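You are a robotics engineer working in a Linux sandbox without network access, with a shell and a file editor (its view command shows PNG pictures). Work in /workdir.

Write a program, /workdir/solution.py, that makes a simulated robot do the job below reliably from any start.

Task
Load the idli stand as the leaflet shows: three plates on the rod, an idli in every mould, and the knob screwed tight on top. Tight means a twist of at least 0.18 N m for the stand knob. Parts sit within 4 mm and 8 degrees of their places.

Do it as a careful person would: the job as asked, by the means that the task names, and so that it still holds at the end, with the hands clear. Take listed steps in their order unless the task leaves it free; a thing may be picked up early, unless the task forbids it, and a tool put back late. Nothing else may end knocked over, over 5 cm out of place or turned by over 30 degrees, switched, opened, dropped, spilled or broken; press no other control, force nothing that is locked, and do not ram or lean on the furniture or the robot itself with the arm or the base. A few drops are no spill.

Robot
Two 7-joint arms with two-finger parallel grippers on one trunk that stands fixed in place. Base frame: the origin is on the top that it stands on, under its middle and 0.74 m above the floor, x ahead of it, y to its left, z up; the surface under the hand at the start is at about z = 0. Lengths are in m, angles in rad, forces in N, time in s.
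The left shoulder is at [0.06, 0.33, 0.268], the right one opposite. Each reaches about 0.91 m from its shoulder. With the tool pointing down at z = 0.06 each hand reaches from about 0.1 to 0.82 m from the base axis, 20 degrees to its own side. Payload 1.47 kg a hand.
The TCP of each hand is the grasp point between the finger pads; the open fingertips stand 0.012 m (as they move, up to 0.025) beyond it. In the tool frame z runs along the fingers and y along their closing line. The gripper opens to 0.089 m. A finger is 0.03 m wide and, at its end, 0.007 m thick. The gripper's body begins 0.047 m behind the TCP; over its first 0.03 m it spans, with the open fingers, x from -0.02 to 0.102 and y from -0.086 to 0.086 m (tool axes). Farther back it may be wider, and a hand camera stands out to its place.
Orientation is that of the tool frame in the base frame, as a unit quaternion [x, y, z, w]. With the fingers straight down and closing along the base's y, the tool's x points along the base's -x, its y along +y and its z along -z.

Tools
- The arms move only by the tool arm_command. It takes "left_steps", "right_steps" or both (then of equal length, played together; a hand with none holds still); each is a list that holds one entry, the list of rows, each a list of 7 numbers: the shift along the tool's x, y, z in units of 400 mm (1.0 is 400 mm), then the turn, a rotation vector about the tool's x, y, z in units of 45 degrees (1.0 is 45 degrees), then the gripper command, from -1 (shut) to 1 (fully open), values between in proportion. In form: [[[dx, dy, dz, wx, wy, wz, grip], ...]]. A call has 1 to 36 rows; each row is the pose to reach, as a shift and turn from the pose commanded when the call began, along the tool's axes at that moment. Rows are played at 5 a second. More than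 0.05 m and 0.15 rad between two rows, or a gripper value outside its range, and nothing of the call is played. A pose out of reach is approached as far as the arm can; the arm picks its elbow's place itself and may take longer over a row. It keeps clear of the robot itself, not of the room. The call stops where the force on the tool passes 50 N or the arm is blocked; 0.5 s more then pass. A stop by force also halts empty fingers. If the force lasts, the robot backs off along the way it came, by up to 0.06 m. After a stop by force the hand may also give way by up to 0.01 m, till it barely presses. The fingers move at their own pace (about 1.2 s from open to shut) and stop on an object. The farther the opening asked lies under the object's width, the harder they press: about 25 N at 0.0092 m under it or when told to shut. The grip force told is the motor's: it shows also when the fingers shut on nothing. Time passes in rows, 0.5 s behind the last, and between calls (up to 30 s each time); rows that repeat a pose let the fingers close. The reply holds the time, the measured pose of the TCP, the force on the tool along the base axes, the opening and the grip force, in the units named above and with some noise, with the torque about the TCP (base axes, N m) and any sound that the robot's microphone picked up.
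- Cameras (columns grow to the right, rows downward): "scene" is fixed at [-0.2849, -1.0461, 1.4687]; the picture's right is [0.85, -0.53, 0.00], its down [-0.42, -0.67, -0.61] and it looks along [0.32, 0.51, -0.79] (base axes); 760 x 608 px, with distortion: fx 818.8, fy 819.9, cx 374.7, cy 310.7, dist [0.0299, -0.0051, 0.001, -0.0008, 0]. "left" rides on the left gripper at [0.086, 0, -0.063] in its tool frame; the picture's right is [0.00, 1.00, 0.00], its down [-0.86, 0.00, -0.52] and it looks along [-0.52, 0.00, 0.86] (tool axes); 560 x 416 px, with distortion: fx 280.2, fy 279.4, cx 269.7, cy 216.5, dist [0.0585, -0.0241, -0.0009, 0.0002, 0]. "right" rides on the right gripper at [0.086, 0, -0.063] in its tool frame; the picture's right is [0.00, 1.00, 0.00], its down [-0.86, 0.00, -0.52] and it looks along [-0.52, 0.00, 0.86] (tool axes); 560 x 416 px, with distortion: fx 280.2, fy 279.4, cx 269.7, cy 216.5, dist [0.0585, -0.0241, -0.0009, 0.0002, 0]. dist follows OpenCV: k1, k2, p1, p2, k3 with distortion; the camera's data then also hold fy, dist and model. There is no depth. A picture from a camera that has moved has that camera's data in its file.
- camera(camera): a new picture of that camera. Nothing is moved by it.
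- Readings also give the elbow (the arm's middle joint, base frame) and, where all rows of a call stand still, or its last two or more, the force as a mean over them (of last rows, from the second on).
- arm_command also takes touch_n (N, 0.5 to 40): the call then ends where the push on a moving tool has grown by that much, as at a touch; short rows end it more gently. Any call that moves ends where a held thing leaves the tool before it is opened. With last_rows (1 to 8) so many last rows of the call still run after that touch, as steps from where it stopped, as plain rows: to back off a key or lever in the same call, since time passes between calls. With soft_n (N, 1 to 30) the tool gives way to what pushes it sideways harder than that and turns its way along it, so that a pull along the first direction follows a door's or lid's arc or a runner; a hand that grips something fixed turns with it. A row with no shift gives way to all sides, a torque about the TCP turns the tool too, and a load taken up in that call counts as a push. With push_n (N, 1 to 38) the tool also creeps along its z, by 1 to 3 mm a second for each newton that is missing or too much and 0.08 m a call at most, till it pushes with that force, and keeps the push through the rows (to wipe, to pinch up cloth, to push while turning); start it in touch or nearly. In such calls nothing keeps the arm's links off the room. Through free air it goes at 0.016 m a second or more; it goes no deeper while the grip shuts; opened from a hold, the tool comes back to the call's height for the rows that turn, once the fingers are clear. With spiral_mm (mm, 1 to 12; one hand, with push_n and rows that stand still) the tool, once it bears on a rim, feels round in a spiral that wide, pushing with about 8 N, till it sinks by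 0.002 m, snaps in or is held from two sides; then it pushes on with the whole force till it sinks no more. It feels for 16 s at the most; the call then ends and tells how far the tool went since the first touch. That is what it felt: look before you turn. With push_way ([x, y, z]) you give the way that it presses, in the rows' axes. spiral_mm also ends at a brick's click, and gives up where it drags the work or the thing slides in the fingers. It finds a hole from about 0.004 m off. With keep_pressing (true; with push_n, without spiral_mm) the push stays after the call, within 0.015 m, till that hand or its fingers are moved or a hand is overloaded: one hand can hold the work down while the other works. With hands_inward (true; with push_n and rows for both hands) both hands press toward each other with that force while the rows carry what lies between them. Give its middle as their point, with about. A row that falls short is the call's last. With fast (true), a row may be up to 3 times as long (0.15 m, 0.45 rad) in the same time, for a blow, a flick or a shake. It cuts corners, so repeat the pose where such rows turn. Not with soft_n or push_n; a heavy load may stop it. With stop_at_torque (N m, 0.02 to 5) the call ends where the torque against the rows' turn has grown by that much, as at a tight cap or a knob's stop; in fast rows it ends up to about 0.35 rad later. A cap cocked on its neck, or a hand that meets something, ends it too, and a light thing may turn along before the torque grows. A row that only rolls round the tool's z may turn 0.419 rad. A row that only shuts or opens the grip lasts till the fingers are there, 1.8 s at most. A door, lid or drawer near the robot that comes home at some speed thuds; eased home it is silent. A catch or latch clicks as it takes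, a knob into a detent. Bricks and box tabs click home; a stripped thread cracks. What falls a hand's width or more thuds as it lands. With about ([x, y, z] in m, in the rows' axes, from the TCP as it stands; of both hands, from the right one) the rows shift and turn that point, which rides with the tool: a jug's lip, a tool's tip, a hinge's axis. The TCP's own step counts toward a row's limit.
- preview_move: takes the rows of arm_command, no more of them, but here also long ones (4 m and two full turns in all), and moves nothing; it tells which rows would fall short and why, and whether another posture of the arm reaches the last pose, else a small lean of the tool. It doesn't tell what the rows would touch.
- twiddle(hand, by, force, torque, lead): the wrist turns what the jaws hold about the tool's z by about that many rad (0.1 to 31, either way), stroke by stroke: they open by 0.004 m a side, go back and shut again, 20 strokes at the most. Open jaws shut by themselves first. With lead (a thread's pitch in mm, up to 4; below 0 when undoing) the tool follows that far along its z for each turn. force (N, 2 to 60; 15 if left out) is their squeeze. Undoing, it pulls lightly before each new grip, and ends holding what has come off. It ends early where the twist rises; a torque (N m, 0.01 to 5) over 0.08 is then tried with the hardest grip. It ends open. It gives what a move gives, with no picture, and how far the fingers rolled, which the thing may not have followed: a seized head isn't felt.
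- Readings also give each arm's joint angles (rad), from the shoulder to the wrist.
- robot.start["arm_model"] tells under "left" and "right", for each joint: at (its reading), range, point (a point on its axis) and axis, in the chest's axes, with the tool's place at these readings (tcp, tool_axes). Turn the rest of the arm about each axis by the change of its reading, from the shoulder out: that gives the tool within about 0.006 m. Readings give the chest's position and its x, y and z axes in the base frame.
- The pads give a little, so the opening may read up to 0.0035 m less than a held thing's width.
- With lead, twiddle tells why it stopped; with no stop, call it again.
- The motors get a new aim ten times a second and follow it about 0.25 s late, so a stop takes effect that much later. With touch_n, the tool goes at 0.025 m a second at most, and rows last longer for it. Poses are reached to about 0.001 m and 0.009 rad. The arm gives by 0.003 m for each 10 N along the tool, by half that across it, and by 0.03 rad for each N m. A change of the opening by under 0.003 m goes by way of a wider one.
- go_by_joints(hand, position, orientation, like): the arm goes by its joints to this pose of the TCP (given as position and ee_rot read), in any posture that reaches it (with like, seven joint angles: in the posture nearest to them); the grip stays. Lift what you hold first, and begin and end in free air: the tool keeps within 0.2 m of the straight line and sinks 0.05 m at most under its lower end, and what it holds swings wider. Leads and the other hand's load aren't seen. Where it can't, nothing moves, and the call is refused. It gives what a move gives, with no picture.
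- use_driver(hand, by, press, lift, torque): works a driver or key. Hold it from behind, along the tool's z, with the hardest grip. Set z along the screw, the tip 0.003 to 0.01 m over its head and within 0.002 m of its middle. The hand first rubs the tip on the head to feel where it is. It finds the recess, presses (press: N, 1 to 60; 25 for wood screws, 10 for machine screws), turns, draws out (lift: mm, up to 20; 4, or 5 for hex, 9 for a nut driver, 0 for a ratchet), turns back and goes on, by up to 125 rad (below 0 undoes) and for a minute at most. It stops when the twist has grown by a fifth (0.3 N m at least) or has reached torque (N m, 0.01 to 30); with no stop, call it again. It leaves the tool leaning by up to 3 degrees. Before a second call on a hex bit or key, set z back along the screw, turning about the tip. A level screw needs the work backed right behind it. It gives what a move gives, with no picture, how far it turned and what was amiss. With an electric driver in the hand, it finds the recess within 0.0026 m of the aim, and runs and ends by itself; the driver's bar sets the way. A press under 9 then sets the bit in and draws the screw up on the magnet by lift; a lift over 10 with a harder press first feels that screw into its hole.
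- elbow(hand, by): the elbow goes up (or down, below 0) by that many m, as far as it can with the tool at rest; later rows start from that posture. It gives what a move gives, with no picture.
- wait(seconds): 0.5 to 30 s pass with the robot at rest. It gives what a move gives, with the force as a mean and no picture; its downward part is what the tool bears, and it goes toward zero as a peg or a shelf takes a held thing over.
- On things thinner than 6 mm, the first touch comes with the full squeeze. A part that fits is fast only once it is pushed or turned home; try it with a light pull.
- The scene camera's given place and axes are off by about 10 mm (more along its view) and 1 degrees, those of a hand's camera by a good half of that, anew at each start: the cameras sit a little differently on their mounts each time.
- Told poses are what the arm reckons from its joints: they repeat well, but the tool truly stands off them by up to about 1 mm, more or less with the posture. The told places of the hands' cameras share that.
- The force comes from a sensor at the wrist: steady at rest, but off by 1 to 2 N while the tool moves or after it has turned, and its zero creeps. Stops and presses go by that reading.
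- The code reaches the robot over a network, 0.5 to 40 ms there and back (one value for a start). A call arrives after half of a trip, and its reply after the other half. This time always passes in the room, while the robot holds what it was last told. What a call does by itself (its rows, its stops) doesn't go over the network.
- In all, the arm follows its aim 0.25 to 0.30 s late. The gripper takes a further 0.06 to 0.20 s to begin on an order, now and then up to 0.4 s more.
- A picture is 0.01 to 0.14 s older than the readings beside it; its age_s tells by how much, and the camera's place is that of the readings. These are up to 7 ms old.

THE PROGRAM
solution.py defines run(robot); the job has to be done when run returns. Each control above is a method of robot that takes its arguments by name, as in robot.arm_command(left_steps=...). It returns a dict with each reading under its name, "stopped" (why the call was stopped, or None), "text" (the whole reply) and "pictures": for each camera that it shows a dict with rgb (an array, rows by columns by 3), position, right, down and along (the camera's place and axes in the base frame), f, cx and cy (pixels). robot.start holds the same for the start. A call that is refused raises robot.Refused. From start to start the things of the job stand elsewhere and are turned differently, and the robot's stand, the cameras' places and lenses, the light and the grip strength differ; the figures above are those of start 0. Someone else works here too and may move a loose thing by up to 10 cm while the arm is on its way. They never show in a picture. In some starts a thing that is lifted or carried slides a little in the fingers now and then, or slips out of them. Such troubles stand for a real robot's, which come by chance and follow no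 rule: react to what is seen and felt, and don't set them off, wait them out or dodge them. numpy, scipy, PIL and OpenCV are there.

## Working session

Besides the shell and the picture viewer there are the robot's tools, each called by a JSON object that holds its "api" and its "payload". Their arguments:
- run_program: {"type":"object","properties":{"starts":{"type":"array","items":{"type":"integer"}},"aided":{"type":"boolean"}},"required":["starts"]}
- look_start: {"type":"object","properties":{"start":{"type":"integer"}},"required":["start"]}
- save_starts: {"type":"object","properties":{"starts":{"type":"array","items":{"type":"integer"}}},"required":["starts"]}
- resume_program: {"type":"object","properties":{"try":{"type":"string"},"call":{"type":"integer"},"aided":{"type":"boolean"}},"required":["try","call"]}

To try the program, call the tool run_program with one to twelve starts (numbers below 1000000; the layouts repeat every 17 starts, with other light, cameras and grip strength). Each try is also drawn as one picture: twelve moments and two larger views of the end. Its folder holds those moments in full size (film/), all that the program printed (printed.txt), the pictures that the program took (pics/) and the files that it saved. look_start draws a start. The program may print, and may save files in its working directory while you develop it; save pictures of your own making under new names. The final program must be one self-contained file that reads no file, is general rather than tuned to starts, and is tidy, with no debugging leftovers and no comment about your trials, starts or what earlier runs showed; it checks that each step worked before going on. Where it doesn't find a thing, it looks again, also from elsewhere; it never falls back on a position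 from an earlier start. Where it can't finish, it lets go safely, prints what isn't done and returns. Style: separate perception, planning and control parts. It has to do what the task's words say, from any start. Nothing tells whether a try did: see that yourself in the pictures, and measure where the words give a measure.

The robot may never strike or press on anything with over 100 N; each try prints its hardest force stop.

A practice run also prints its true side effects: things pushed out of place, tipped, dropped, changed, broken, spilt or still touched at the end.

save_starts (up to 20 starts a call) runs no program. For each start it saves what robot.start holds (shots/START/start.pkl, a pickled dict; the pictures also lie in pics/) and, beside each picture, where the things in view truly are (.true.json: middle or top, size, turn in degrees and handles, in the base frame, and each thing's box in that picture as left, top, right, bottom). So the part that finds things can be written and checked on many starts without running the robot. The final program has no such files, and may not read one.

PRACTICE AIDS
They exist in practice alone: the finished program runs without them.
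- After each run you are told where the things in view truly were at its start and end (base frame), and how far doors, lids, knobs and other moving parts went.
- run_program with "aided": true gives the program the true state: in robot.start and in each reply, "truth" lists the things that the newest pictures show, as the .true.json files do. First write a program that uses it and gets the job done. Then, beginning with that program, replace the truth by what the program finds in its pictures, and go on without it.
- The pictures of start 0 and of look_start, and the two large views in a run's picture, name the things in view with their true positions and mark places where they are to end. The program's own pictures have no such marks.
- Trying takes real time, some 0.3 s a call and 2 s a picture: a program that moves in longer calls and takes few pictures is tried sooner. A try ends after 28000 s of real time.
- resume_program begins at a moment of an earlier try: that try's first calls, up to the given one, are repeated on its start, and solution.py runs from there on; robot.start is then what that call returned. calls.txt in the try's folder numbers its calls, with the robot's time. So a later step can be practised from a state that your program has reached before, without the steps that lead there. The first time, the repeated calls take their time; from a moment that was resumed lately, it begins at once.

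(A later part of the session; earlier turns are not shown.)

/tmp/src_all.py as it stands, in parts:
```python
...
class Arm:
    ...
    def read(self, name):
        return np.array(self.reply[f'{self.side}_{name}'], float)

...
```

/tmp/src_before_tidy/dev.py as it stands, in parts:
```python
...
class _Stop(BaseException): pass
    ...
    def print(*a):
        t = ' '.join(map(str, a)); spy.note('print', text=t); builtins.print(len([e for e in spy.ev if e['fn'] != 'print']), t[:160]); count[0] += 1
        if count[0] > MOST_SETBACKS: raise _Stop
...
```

View /workdir/v/a.png

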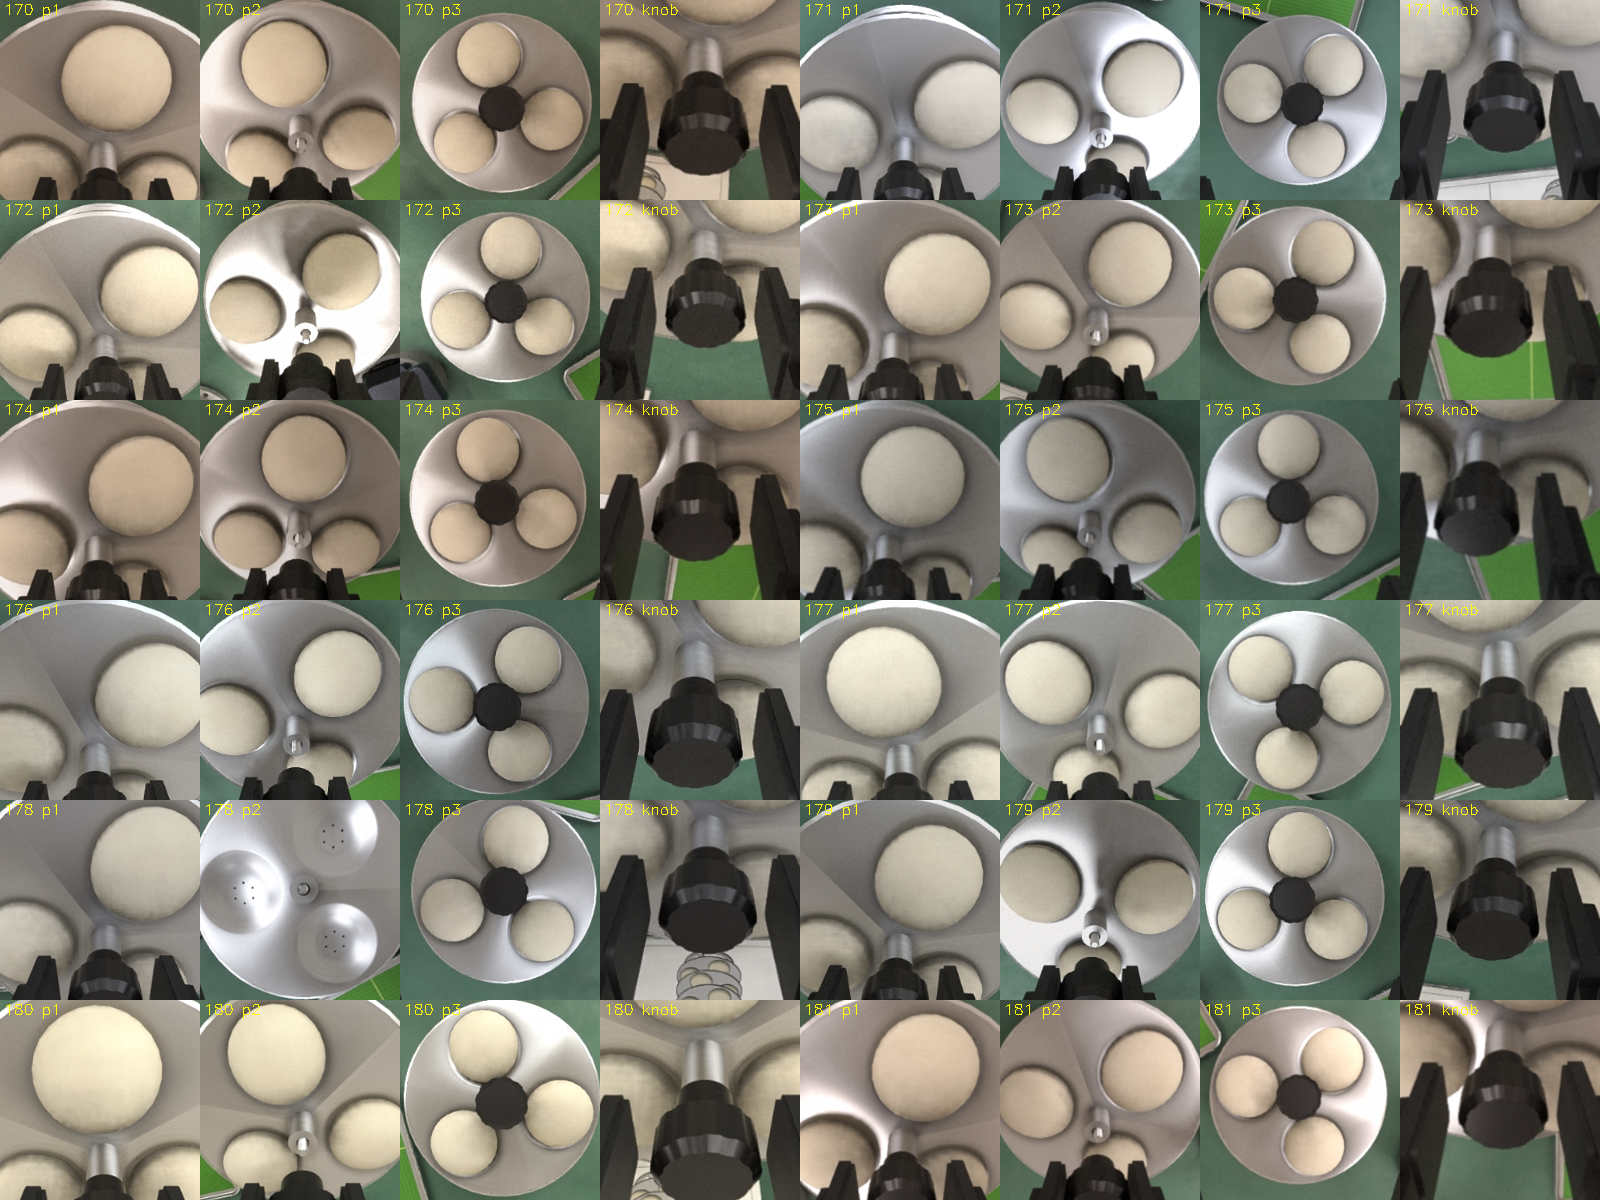

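```bash
cd /workdir && md5sum solution.py /tmp/final_v1.py && cat fin.py && ls && ls runs 2>/dev/null | tail -15
```

```text
0c34a21b18d042bfbd9e092ea1bff5c8  solution.py
0c34a21b18d042bfbd9e092ea1bff5c8  /tmp/final_v1.py
"""fin.py RUN:x:y ... : last look at each plate and at the knob"""
from an import *
import json
ims=[]
for a in sys.argv[1:]:
    name,x,y=a.split(':'); d=glob.glob('runs/*'+name)[-1]; xy=[float(x),float(y)]
    fs=sorted((f for f in glob.glob(d+'/pics/*.png') if not os.path.basename(f).startswith('000')),key=lambda f:int(os.path.basename(f).split('_')[0]))
    best={}
    for f in fs:
        c=json.load(open(f[:-4]+'.json')); A=np.array([c['right'],c['down'],c['along']]); 
        for lv in range(3):
            v=A@(np.r_[xy,.05+.038*lv]-c['position']); s=RC.T@unit(np.array([-.43,0,.9]))
            if np.linalg.norm(np.cross(v,s))<.012 and min(abs(v@s-k) for k in(.2,.25,.3))<.005: best[lv]=f
    best[3]=fs[-1]
    for lv in range(4):
        if lv not in best: ims.append(np.zeros((200,200,3),np.uint8)); continue
        f=best[lv]; c=json.load(open(f[:-4]+'.json')); A=np.array([c['right'],c['down'],c['along']]); v=A@(np.r_[xy,.035+.038*lv]-c['position'])
        u=v[:2]/v[2]*c['f']+[c['cx'],c['cy']]; r=(.095 if lv<3 else .04)/v[2]*c['f']; k=100/r
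        im=cv2.warpAffine(np.array(Image.open(f).convert('RGB')),np.float32([[k,0,100-k*u[0]],[0,k,100-k*u[1]]]),(200,200),flags=cv2.INTER_AREA)
        cv2.putText(im,f'{name[-3:]} '+(f'p{lv+1}' if lv<3 else 'knob'),(3,14),0,.5,(255,255,0),1); ims.append(im)
sheet(ims,8)
an.py
build.py
cam0.py
chk.py
ed.py
fin.py
kin.py
lib0.py
notes.py
pics
plain.py
pv.py
runs
shots
solution.py
src
start0
t1.py
t10.py
t11.py
t12.py
t13.py
t14.py
t15.py
t16.py
t17.py
t18.py
t19.py
t2.py
t20.py
t21.py
t22.py
t23.py
t24.py
t25.py
t26.py
t27.py
t3.py
t4.py
t5.py
t6.py
t7.py
t8.py
t9.py
t_common.py
t_mc.py
t_plan.py
v
vu.py
x_drop.py
x_room.py
029_start12
029_start16
029_start8
030_start170
030_start171
030_start172
030_start173
030_start174
030_start175
030_start176
030_start177
030_start178
030_start179
030_start180
030_start181
```

```bash
cd /workdir && cat runs/030_start170/printed.txt; ls runs/030_start170/pics | grep png | wc -l; python3 - <<'E'
import glob,json,os,numpy as np
d='runs/030_start170'
fs=sorted((f for f in glob.glob(d+'/pics/*.png')),key=lambda f:int(os.path.basename(f).split('_')[0]))
for f in fs:
    c=json.load(open(f[:-4]+'.json'))
    print(os.path.basename(f),np.round(c['position'],3),np.round(c['along'],2))
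E
```

```text
plate 2: the plate has slipped out of the left hand
The knob has taken 0.30 N m.
The stand is loaded and its knob is tight.
92
000_scene.png [-0.166  0.43   1.034] [ 0.39 -0.38 -0.84]
000_left.png [0.376 0.022 0.355] [ 0.52  0.   -0.86]
000_right.png [ 0.135 -0.696  0.387] [ 0.52  0.   -0.86]
008_right.png [ 0.531 -0.33   0.494] [-0.09 -0.   -1.  ]
011_right.png [0.365 0.018 0.486] [-0.16 -0.18 -0.97]
014_right.png [ 0.385 -0.663  0.486] [-0.17  0.18 -0.97]
018_left.png [0.532 0.329 0.494] [-0.1  0.  -1. ]
021_left.png [ 0.366 -0.018  0.487] [-0.16  0.18 -0.97]
025_left.png [0.384 0.662 0.485] [-0.17 -0.17 -0.97]
029_left.png [0.506 0.199 0.202] [ 0.08  0.04 -1.  ]
032_left.png [0.534 0.093 0.226] [-0.14  0.5  -0.85]
034_left.png [0.616 0.262 0.271] [-0.45 -0.26 -0.86]
037_left.png [0.504 0.198 0.2  ] [ 0.  -0.1 -1. ]
039_left.png [0.429 0.273 0.226] [ 0.37 -0.36 -0.86]
043_left.png [0.532 0.331 0.495] [-0.09  0.   -1.  ]
046_left.png [ 0.366 -0.018  0.486] [-0.16  0.18 -0.97]
050_left.png [0.384 0.662 0.485] [-0.17 -0.17 -0.97]
054_left.png [0.478 0.156 0.218] [ 0.    0.01 -1.  ]
060_left.png [0.477 0.159 0.182] [ 0.   -0.01 -1.  ]
063_left.png [0.396 0.114 0.327] [ 0. -0. -1.]
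065_left.png [ 0.232 -0.002  0.306] [ 0.03 -0.07 -1.  ]
073_left.png [ 0.237 -0.012  0.168] [-0.   -0.01 -1.  ]
079_left.png [ 0.27  -0.019  0.231] [ 0.09  0.   -1.  ]
084_right.png [ 0.296 -0.122  0.246] [-0.14  0.5  -0.86]
088_right.png [ 0.268 -0.019  0.221] [-0.09  0.   -1.  ]
090_right.png [0.296 0.085 0.246] [-0.13 -0.5  -0.86]
093_right.png [ 0.268 -0.019  0.22 ] [ 0.06 -0.06 -1.  ]
095_right.png [ 0.139 -0.018  0.291] [ 0.52 -0.   -0.86]
099_right.png [ 0.529 -0.33   0.495] [-0.09  0.   -1.  ]
101_right.png [0.365 0.02  0.485] [-0.15 -0.19 -0.97]
105_right.png [ 0.383 -0.663  0.485] [-0.17  0.17 -0.97]
107_right.png [ 0.477 -0.54   0.164] [-0.44  0.26 -0.86]
114_right.png [0.248 0.015 0.26 ] [ 0.26 -0.44 -0.86]
117_right.png [0.248 0.016 0.134] [ 0.26 -0.45 -0.85]
123_right.png [ 0.27  -0.019  0.25 ] [ 0.04 -0.09 -1.  ]
126_right.png [ 0.334 -0.169  0.169] [ 0.14 -0.5  -0.86]
134_right.png [ 0.307 -0.02   0.257] [-0.52  0.   -0.85]
136_right.png [ 0.308 -0.02   0.135] [-0.52  0.   -0.86]
144_right.png [ 0.268 -0.019  0.25 ] [-0.1  0.  -1. ]
148_left.png [ 0.153 -0.165  0.165] [-0.26  0.45 -0.86]
155_left.png [ 0.248 -0.053  0.258] [ 0.27  0.44 -0.86]
157_left.png [ 0.248 -0.053  0.135] [ 0.26  0.45 -0.86]
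166_left.png [ 0.269 -0.019  0.25 ] [ 0.05  0.08 -1.  ]
168_left.png [0.321 0.407 0.216] [ 0. -0. -1.]
177_left.png [0.532 0.33  0.494] [-0.1 -0.  -1. ]
181_left.png [ 0.365 -0.017  0.485] [-0.15  0.19 -0.97]
183_left.png [0.385 0.663 0.485] [-0.17 -0.18 -0.97]
186_right.png [ 0.529 -0.329  0.494] [-0.09 -0.   -1.  ]
188_right.png [0.364 0.018 0.488] [-0.16 -0.17 -0.97]
192_right.png [ 0.383 -0.662  0.487] [-0.17  0.17 -0.97]
194_right.png [ 0.268 -0.02   0.35 ] [-0.05 -0.08 -1.  ]
196_right.png [0.175 0.172 0.217] [ 0.01  0.   -1.  ]
202_right.png [0.176 0.172 0.182] [-0.  0. -1.]
205_right.png [ 0.424 -0.14   0.326] [ 0.    0.01 -1.  ]
207_right.png [ 0.25  -0.001  0.309] [-0.02  0.04 -1.  ]
214_right.png [0.244 0.004 0.208] [-0. -0. -1.]
219_right.png [ 0.269 -0.018  0.251] [ 0.09 -0.03 -1.  ]
222_right.png [ 0.304 -0.401  0.163] [-0.13 -0.5  -0.86]
229_right.png [0.23  0.004 0.258] [ 0.51 -0.14 -0.85]
231_right.png [0.231 0.004 0.172] [ 0.5  -0.14 -0.85]
238_right.png [ 0.269 -0.019  0.288] [ 0.1 -0.  -1. ]
243_left.png [ 0.245 -0.33   0.169] [ 0.13  0.5  -0.86]
250_left.png [ 0.223 -0.144  0.259] [ 0.13  0.5  -0.85]
252_left.png [ 0.223 -0.144  0.174] [ 0.14  0.5  -0.86]
259_left.png [ 0.268 -0.02   0.289] [-0.05  0.08 -1.  ]
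262_left.png [ 0.303 -0.23   0.167] [ 0.    0.52 -0.86]
268_left.png [ 0.269 -0.063  0.259] [-0.14  0.5  -0.85]
270_left.png [ 0.268 -0.062  0.172] [-0.14  0.5  -0.86]
277_left.png [ 0.269 -0.019  0.288] [-0.05  0.08 -1.  ]
281_left.png [0.303 0.456 0.217] [ 0.01 -0.   -1.  ]
286_left.png [0.305 0.456 0.182] [-0. -0. -1.]
290_left.png [0.21  0.146 0.325] [ 0.    0.01 -1.  ]
292_left.png [ 0.3   -0.008  0.306] [ 0.    0.01 -1.  ]
298_left.png [ 0.3   -0.008  0.243] [ 0.01  0.   -1.  ]
304_left.png [ 0.269 -0.019  0.288] [-0.07  0.07 -1.  ]
309_right.png [ 0.331 -0.345  0.133] [-0.8 -0.  -0.6]
315_right.png [0.346 0.115 0.222] [-0.39 -0.69 -0.61]
317_right.png [0.345 0.116 0.175] [-0.4  -0.69 -0.6 ]
324_right.png [ 0.267 -0.019  0.326] [-0.04 -0.08 -1.  ]
326_right.png [ 0.177 -0.547  0.114] [-0.44  0.76 -0.48]
332_right.png [0.332 0.011 0.206] [-0.85 -0.23 -0.48]
334_right.png [0.331 0.01  0.16 ] [-0.85 -0.22 -0.48]
344_right.png [ 0.267 -0.019  0.327] [-0.09 -0.   -1.  ]
346_right.png [ 0.418 -0.45   0.169] [-0.13  0.5  -0.86]
352_right.png [ 0.352 -0.12   0.258] [-0.36  0.37 -0.86]
354_right.png [ 0.352 -0.122  0.211] [-0.36  0.37 -0.86]
362_right.png [ 0.268 -0.02   0.326] [-0.07 -0.07 -1.  ]
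364_right.png [ 0.509 -0.065  0.175] [-0.5  -0.13 -0.86]
370_right.png [0.327 0.04  0.271] [-0.36 -0.36 -0.86]
377_right.png [ 0.268 -0.02   0.326] [-0.07 -0.06 -1.  ]
385_right.png [ 0.182 -0.032  0.239] [ 0.51  0.07 -0.86]
444_right.png [ 0.182 -0.032  0.232] [ 0.51  0.07 -0.86]
```

```bash
cd /workdir && cat src/40_job.py
```

```text
# =============================================================================================
# The job
# =============================================================================================

OVER_ROD = ROD_TOP + 0.05  # a height of the TCP at which the fingers clear the rod and the knob
SEAT_TOLERANCE, TURN_TOLERANCE = 0.0028, np.radians(3.5)
AIMED_TORQUE, LEAST_TORQUE = 1.5 * TIGHT_TORQUE, 1.25 * TIGHT_TORQUE
FEELING_PATTERN = np.r_[np.zeros((1, 3)), circle(1, 0, 6), circle(2, 0, 12)]


class GiveUp(Exception):
    """A step has failed too often."""


class Job:
    def __init__(self, robot):
        self.arms = [Arm(robot, side) for side in ('left', 'right')]
        self.active = self.arms[0]
        self.world = World()
        self.planner = Planner(self.arms, self.world)
        self.view = None  # the newest look at the table
        self.overviews = {}
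        self.strays = []  # idlis that lie on the top plate, but not well in a mould

    @property
    def stand(self):
        return self.world.stand

    def run(self):
        steps = [('finding the parts', self.get_bearings),
                 ('calibrating a camera', self.calibrate_on_table)]
        for level in range(len(LEAFLET_TURNS)):
            steps.append((f'plate {level + 1}', partial(self.add_plate, level)))
            steps += [(f'idli {count} of plate {level + 1}', partial(self.fill_moulds, count))
                      for count in range(1, len(SEATS) + 1)]
        steps += [('putting the knob on', self.add_knob), ('tightening the knob', self.screw_knob)]
        try:
            while steps:
                self.attempt(*steps[0])
                steps.pop(0)
            print('The stand is loaded and its knob is tight.')
        except GiveUp:
            pass
        finally:
            if steps:
                print('Not done: ' + ', '.join(name for name, _ in steps) + '.')
            self.clear_hands()

    def attempt(self, name, step, tries=6):
        for count in range(tries):
            try:
                if count:
                    self.recover()
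                return step()
            except Setback as setback:
                print(f'{name}: {setback}')
            except (ValueError, IndexError, cv2.error) as error:  # a picture that makes no sense
                print(f'{name}: {error!r}')
        raise GiveUp

    def recover(self):
        """Empties the hand and takes a new look at everything."""
        self.empty_hand()
        if self.stand and self.active.camera.calibrated:
            self.world.things = []
            self.survey(SURVEY)
            self.world.map_fixtures(self.overviews.values())
            self.inspect()

    def empty_hand(self):
        arm = self.active
        if not arm.load and arm.asked_opening in [grip.squeeze for grip in GRIPS.values()]:
            arm.set_fingers(max(arm.opening + 0.012, GRIPS[PLATE].release))
        at_stand = self.stand and gap(arm.pose, self.stand.pose) < 0.15
        try:
            arm.rise_to(OVER_ROD + 0.02 if at_stand else 0.1, step=0.015)
        except FellShort:
            if at_stand and gap(arm.pose, self.stand.pose) < 0.03:  # still round the rod
                raise
        if arm.load:
            self.put_back(arm)

    def clear_hands(self):
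        for action in (self.empty_hand, self.empty_hand, partial(self.park, self.active)):
            try:
                action()
            except Setback as setback:
                print(f'clearing the hands: {setback}')

    # ----- moving and looking ----------------------------------------------------------------

    def travel(self, arm, goal, opening=None):
        """Brings one hand to a pose, with the other one out of its way."""
        if arm is not self.active:
            self.park(self.active)
        self.active, arm.parked = arm, False
        arm.asked_opening = opening or arm.asked_opening
        if not arm.load and arm.flipped:
            with suppress(Setback):
                arm.unfold(post(arm, *STRAIGHT_WRIST))
        unreached = self.planner.unreached[arm]
        unreached.append(goal)
        way = self.planner.way(arm, goal, arm.asked_opening)
        try:
            arm.glide(*way[1:], rest=1)
        except FellShort:
            unreached.append(arm.pose)
            arm.retrace(way)
            raise
        unreached.pop()
        arm.raise_elbow(0.08)

    def park(self, arm):
        if not arm.parked:
            self.travel(arm, post(arm, *PARKING))
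            arm.parked = True

    def look_at_load(self, arm):
        self.view = arm.picture()
        if arm.load:
            arm.load.hold = regard_load(self.view, arm.load.kind, arm.load.hold)

    def look(self, arm):
        """Takes a picture and updates the load and the world; tells whether the stand showed."""
        self.look_at_load(arm)
        return self.world.take_in(self.view)

    def look_at_stand(self, arm):
        """Measures the stand from where the hand is; tells how far it has moved."""
        before = self.stand.pose
        if not self.look(arm):
            raise Setback('the stand does not show where it was')
        return gap(before, self.stand.pose)

    def look_down_on(self, arm, spot):
        self.travel(*self.planner.lookout([arm], spot, 0.3), FULL_OPENING)
        self.look(arm)

    def survey(self, posts, arms=None, until=lambda: False):
        for arm in arms or sorted(self.arms, key=lambda arm: arm is not self.active):
            for settings in posts:
                if until():
                    return
                self.travel(arm, post(arm, *settings), FULL_OPENING)
                self.look(arm)
                self.overviews[arm.side, settings] = self.view

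    def search(self, name, found):
        """Looks round, from more and more places, until `found` gives something."""
        for posts in (SURVEY, SEARCH):
            self.survey(posts, until=found)
        if not found():
            self.world.upset.update(LEANING)
            raise Setback(f'no {name} is to be seen')
        return found()

    def get_bearings(self):
        for arm in sorted(self.arms, key=lambda arm: -abs(place(arm.pose)[1])):
            arm.unfold(post(arm, *PARKING))
            arm.parked = True
        self.survey(SURVEY, self.arms[::-1])
        self.world.map_fixtures(self.overviews.values())
        self.search('stand', lambda: self.stand)

    def calibrate(self, arm, plate):
        """Finds how a camera sits on its hand, by looking at one plate from several sides."""
        sightings = []
        for tool in self.planner.calibration_poses(arm, place(plate)):
            self.travel(arm, tool, FULL_OPENING)
            self.look(arm)
            fit = fit_plate(self.view, plate, slack(0.02, 0.02, 0.03), 0.035)
            if len(fit.vents[0]) >= 9:
                sightings.append((self.view, fit))
        mount = solve_mount(sightings, place(plate)[2])
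        if mount is not None:
            arm.camera.mount, arm.camera.calibrated = mount, True
            self.survey(SURVEY, [arm])
            self.world.map_fixtures(self.overviews.values())

    def calibrate_on_table(self):
        for choice in (0, 0, 1, 2):
            plates = self.search('plate', partial(self.world.loose, PLATE))
            pairs = sorted(product(self.arms, plates),
                           key=lambda pair: abs(pair[0].kinematics.polar(pair[1].pose)[0] - 0.42))
            arm, plate = pairs[choice % len(pairs)]
            self.calibrate(arm, plate.pose)
            if arm.camera.calibrated:
                return
        raise Setback('the views on the plates do not agree')

    def calibrate_on_stand(self):
        for arm in self.arms:
            if not arm.camera.calibrated and not self.stand.filled:
                self.calibrate(arm, self.stand.top)

    def inspect(self):
        """Looks down on the stand and notes what it really carries."""
        arms = [arm for arm in self.arms if arm.camera.calibrated]
        for distance in (0.2, 0.3, 0.36):
            arm, tool = self.planner.lookout(arms, place(self.stand.top) + UP * 0.03, distance)
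            self.travel(arm, tool, FULL_OPENING)
            view = arm.picture()
            if self.stand.take_new_plate(view) or self.stand.find(view):
                self.stand.turn_to_idlis(view)
                self.strays = self.stand.check_moulds(view, SEAT_TOLERANCE)
                self.stand.has_knob = self.stand.knob_height(view) is not None
                return
        raise Setback('the stand does not show where it was')

    # ----- picking up and putting back -------------------------------------------------------

    def fetch(self, kind, seats):
        """Picks up a loose part that can be brought to one of the seats; gives the arm."""
        for _ in range(8):
            things = self.search(kind.name, partial(self.world.loose, kind))
            grasp = self.planner.choose_grasp(things, seats())
            if self.confirm(grasp):
                if not grasp.thing.fallen:
                    return self.take(grasp)
                self.set_aside(grasp)
        self.world.upset.add(kind)
        raise Setback(f'no {kind.name} is found where it was seen before')

    def make_room(self):
        """Moves away the parts that the stand would hem in as it grows."""
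        for _ in range(9):
            grasp = self.planner.choose_clearing()
            if grasp is None:
                return
            if self.confirm(grasp):
                self.set_aside(grasp)

    def set_aside(self, grasp):
        """Moves a part to a free spot, and sets it upright there if it has fallen over."""
        arm = self.take(grasp)
        if grasp.thing.fallen:
            arm.load.hold = tipped(arm.load.hold)
        self.look_down_on(arm, self.put_back(arm))

    def confirm(self, grasp):
        """Tells whether the newest picture shows the thing from just over the grip.

        If not, it takes such a picture, and looks round if the thing is no longer there.
        """
        arm, kind, hover = grasp.arm, grasp.thing.kind, shifted(grasp.tool, UP * HOVER)
        if (grasp.thing.view.tool is self.view.tool and arm is self.active
                and np.linalg.norm(place(hover) - place(self.view.tool)) < 0.025):
            return True
        self.planner.doubted.append(grasp)
        self.travel(arm, hover, GRIPS[kind].approach)
        self.world.things.remove(grasp.thing)
        self.look(arm)
        if any(gap(thing.middle, hover) < 0.04 for thing in self.world.loose(kind)):
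            self.planner.doubted.pop()
        else:
            self.look_down_on(arm, place(grasp.thing.pose))
        return False

    def take(self, grasp):
        """Comes down on a part and shuts the fingers on it; gives the arm."""
        arm, thing, grip = grasp.arm, grasp.thing, GRIPS[grasp.thing.kind]
        on_stand = thing not in self.world.things
        depth = OVER_ROD - place(grasp.tool)[2] if on_stand else HOVER
        self.planner.doubted.append(grasp)
        self.world.upset.add(thing.kind)
        self.travel(arm, shifted(grasp.tool, UP * depth), grip.approach)
        depth = place(arm.pose)[2] - place(grasp.tool)[2]
        by_touch = 0.012 if on_stand and thing.kind is IDLI else 0.0
        if arm.lower(depth - by_touch, touch=5):
            raise Setback(f'the fingers met something on the way down to the {thing.kind.name}')
        if by_touch:
            # The fingertips feel for the plate, then leave room for their advance in shutting.
            advance = fingertip(grip.width) - fingertip(grip.approach)
            arm.lower(by_touch + advance, touch=1.5, gentle=1.0, creep=0.001)
            arm.rise_to(place(arm.pose)[2] + advance)
        arm.set_fingers(grip.squeeze)
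        if abs(arm.opening - grip.width) > 0.004:
            raise Setback(f'the fingers did not shut on the {thing.kind.name}')
        self.planner.doubted.pop()
        hold = relative(arm.pose, thing.pose)
        hold[1, 3] = 0.0
        arm.load = Load(thing.kind, hold, thing.pose)
        if not on_stand:
            self.world.things.remove(thing)
            arm.glide(*self.planner.way_up(arm), step=0.006)
        return arm

    def put_back(self, arm):
        """Sets the load down on a free spot of the table; gives that spot."""
        self.travel(arm, self.planner.free_spot(arm))
        with suppress(Setback):
            self.look(arm)
        arm.lower(HOVER + 0.004, touch=4, gentle=0.012)
        arm.release()
        spot = place(arm.pose)
        arm.rise_to(spot[2] + HOVER)
        return spot

    # ----- plates ----------------------------------------------------------------------------

    def add_plate(self, level):
        def shelf():
            return self.stand.shelf(level, LEAFLET_TURNS[level])

        if len(self.stand.turns) == level:
            if level:
                self.fill_moulds(len(SEATS))
            self.make_room()
            arm = self.fetch(PLATE, lambda: [shelf()])
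            self.thread_plate(arm, shelf)
            self.seat_plate(arm, shelf())
        for _ in range(3):
            if len(self.stand.turns) == level:
                raise Setback('the plate does not show on the stand')
            if abs(self.stand.turns[level] - LEAFLET_TURNS[level]) < TURN_TOLERANCE:
                return self.calibrate_on_stand()
            plate = Thing(PLATE, self.stand.top, self.view)
            self.stand.forget_top()
            self.seat_plate(self.take(self.planner.choose_grasp([plate], [shelf()])), shelf())
        raise Setback('the plate does not stay turned as the leaflet shows')

    def thread_plate(self, arm, shelf):
        """Finds the stand past the held plate and slides the plate down over the rod."""
        def over_rod():
            _, turn = self.planner.choose_setdown(arm, [shelf()])
            return frame(place(self.stand.pose) + UP * (ROD_TOP + 0.02), UP * (yaw(shelf()) + turn))

        self.look_at_load(arm)
        for _ in range(3):
            self.travel(arm, self.planner.peek(arm, arm.load.tool_for(over_rod()), self.view))
            if self.look_at_stand(arm) < 0.02:
                break
            if self.planner.choose_clearing():
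                raise Setback('the stand has been moved up to a loose part')
        self.travel(arm, arm.load.tool_for(over_rod()))
        self.look_at_load(arm)
        pose = arm.load.nearest(arm.pose, shelf())
        self.feel_for_rod(arm, pose, FEELING_PATTERN[:7] * 0.003, 0.018)

    def feel_for_rod(self, arm, pose, offsets, depth):
        """Lowers the load, turned as `pose`, at one offset after another until the rod is in it.

        Tells whether it has come to bear on something there.
        """
        def sunk():
            return ROD_TOP - place(arm.pose @ arm.load.hold)[2]

        for offset in offsets:
            over = frame(place(self.stand.pose) + offset + UP * (ROD_TOP + 0.004), UP * yaw(pose))
            arm.settle(arm.load.tool_for(over))
            height = place(arm.pose)[2]
            for _ in range(3):  # a tip that has entered the hole's mouth draws the stand into line
                touched = arm.lower(depth + 0.008 - sunk(), touch=5, gentle=1.0)
                if sunk() > depth:
                    return touched
                if sunk() < 0.0015:
                    break
            arm.rise_to(height, step=0.01)
            self.look(arm)
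        raise Setback(f'the {arm.load.kind.name} does not find the rod')

    def seat_plate(self, arm, shelf):
        """Lowers a plate along the rod, levels and turns it, and lets go when it bears."""
        def height():
            return place(arm.pose @ arm.load.hold)[2] - place(shelf)[2]

        for _ in range(5):
            stuck = height() > 0.008 and arm.lower(height() - 0.006, touch=6)
            self.look_at_load(arm)
            plate, goal = arm.pose @ arm.load.hold, arm.load.nearest(arm.pose, shelf)
            error = turn_of(goal @ np.linalg.inv(plate))
            if np.linalg.norm(error) > np.radians(1.2):
                arm.glide(turned(arm.pose, error, carry(plate, [UP * PLATE_HEIGHT / 2])[0]),
                          step=0.005, turn=0.04)
            if not stuck:
                break
        touched = arm.lower(min(height(), 0.012) + 0.004, touch=3, gentle=1.0, creep=0.0012)
        if not touched or height() > 0.003:
            raise Setback(f'the plate does not bear on its place ({height() * 1000:+.0f} mm)')
        arm.release()
        arm.rise_to(OVER_ROD)
        self.inspect()

    # ----- idlis -----------------------------------------------------------------------------

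    def free_moulds(self):
        return sorted(set(range(len(SEATS))) - self.stand.filled)

    def free_seats(self):
        return [self.stand.seat(mould) for mould in self.free_moulds()]

    def fill_moulds(self, count):
        """Goes on until so many of the top plate's moulds hold a well seated idli."""
        for _ in range(4):
            if len(self.stand.filled) >= count:
                return
            if self.strays:
                arm = self.take(self.planner.choose_grasp(self.strays, self.free_seats()))
                arm.rise_to(OVER_ROD, step=0.02)
            else:
                arm = self.fetch(IDLI, self.free_seats)
            self.seat_idli(arm)
        if len(self.stand.filled) < count:
            raise Setback('the idli does not settle in its mould')

    def seat_idli(self, arm):
        def tool_at(height):
            seat = turned(self.stand.seat(mould), UP * turn)
            return arm.load.tool_for(shifted(seat, UP * height))

        for _ in range(3):
            index, turn = self.planner.choose_setdown(arm, self.free_seats())
            mould = self.free_moulds()[index]
            high = OVER_ROD - place(tool_at(0))[2]
            self.travel(arm, tool_at(high))
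            if self.look_at_stand(arm) < 0.003:
                break
        if arm.follow(in_steps([arm.pose, tool_at(0.02)], 0.005), rest=1, touch_n=5):
            raise Setback('the hand met something on the way down to the mould')
        self.look_at_load(arm)
        arm.settle(tool_at(0.012), 0.0006)
        if not arm.lower(0.016, touch=1.5, gentle=1.0, creep=0.001):
            raise Setback('the mould is not under the idli')
        arm.release()
        arm.rise_to(OVER_ROD)
        self.stand.filled.add(mould)
        self.inspect()

    # ----- the knob --------------------------------------------------------------------------

    def add_knob(self):
        def rod_tip():
            return frame(place(self.stand.pose) + UP * ROD_TOP)

        if self.stand.has_knob:
            return
        self.fill_moulds(len(SEATS))
        arm = self.fetch(KNOB, lambda: [rod_tip()])
        for _ in range(3):
            _, turn = self.planner.choose_setdown(arm, [rod_tip()])
            over = shifted(turned(rod_tip(), UP * turn), UP * 0.025)
            self.travel(arm, arm.load.tool_for(over))
            if self.look_at_stand(arm) < 0.02:
                break
        if not self.feel_for_rod(arm, over, FEELING_PATTERN * 0.0012, 0.0032):
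            raise Setback('the rod is not under the knob')
        arm.release()
        self.stand.has_knob = True

    def knob_height(self, arm):
        """How far the knob still stands over the top plate's sleeve, as the camera sees it."""
        height = self.stand.knob_height(arm.picture())
        if height is None:
            raise Setback('the knob does not show on the rod')
        return height

    def screw_knob(self):
        """Runs the knob down its thread stroke by stroke, then tightens it."""
        self.add_knob()
        arm, start, stroke = self.straddle_knob()
        self.knob_height(arm)
        for _ in range(int(1.5 * (ROD_TOP - STACK_TOP) / THREAD_PITCH * 2 * np.pi / stroke)):
            with self.holding_knob(arm, 10):
                stalled = arm.screw(stroke, 0.15, stop_at_torque=0.12)
            start = arm.wind_back(start)
            if stalled and self.knob_height(arm) < 0.0025:
                torque = self.tighten(arm)
                if torque >= LEAST_TORQUE:
                    arm.set_fingers(GRIPS[KNOB].approach)
                    arm.rise_to(OVER_ROD + 0.03)
                    return print(f'The knob has taken {torque:.2f} N m.')
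                start = arm.wind_back(start)
        raise Setback('the knob does not run down to the top plate')

    def straddle_knob(self):
        """Brings open, upright fingers round the knob; gives the arm, its pose and its stroke."""
        self.active.rise_to(OVER_ROD + 0.03)
        self.inspect()
        if not self.stand.has_knob:
            raise Setback('the knob does not show on the rod')
        knob = frame(place(self.stand.pose) + UP * (STACK_TOP + 0.005))
        arm, start, stroke = self.planner.choose_stroke(knob)
        self.travel(arm, shifted(start, UP * 0.04), GRIPS[KNOB].approach)
        arm.raise_elbow(0.02)
        arm.settle(shifted(start, UP * 0.03))
        if arm.lower(0.03, touch=5):
            raise Setback('the fingers met something on the way down to the knob')
        return arm, arm.aim, stroke

    @contextmanager
    def holding_knob(self, arm, force):
        """Grips the knob and presses the stand to the table, so that it doesn't turn along."""
        grip = GRIPS[KNOB]
        arm.set_fingers(grip.squeeze)
        if abs(arm.opening - grip.width) > 0.004:
            raise Setback('the fingers did not shut on the knob')
        arm.nudge(force * ARM_GIVE)
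        yield
        arm.ease()
        arm.set_fingers(grip.release)

    def tighten(self, arm):
        """Turns on in small steps while the torque grows to the aimed one; gives what it felt."""
        with self.holding_knob(arm, 16):
            twists, held = [arm.twist], [-np.inf]
            while (max(held) - twists[0] < AIMED_TORQUE and len(held) - np.argmax(held) < 8
                   and len(held) < 28):
                arm.screw(0.06, 0.03)
                twists.append(arm.twist)
                held.append(np.median(twists[-3:]))
        return max(held) - max(twists[0], arm.twist)


def run(robot):
    Job(robot).run()
```

```bash
cd /workdir && python3 - <<'E'
s=open('fin.py').read()
s=s.replace("best={}","best={}; allm={0:[],1:[],2:[]}")
s=s.replace("<.005: best[lv]=f","<.005 and A[2,2]<-.9: allm[lv].append(f)")
s=s.replace("    best[3]=fs[-1]","    for lv in range(3):\n        if len(allm[lv])>1: best[lv]=allm[lv][-2 if lv<2 else -1]\n    best[3]=fs[-1]")
open('fin.py','w').write(s)
E
python3 fin.py 030_start170:.269:-.02 030_start171:.289:-.171 030_start172:.182:.039 030_start173:.337:.058 030_start174:.246:.203 030_start175:.32:-.02 030_start176:.223:-.003 030_start177:.255:-.26 030_start178:.347:-.045 030_start179:.244:.007 030_start180:.342:-.037 030_start181:.198:.151
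```

```text
(no output)
```

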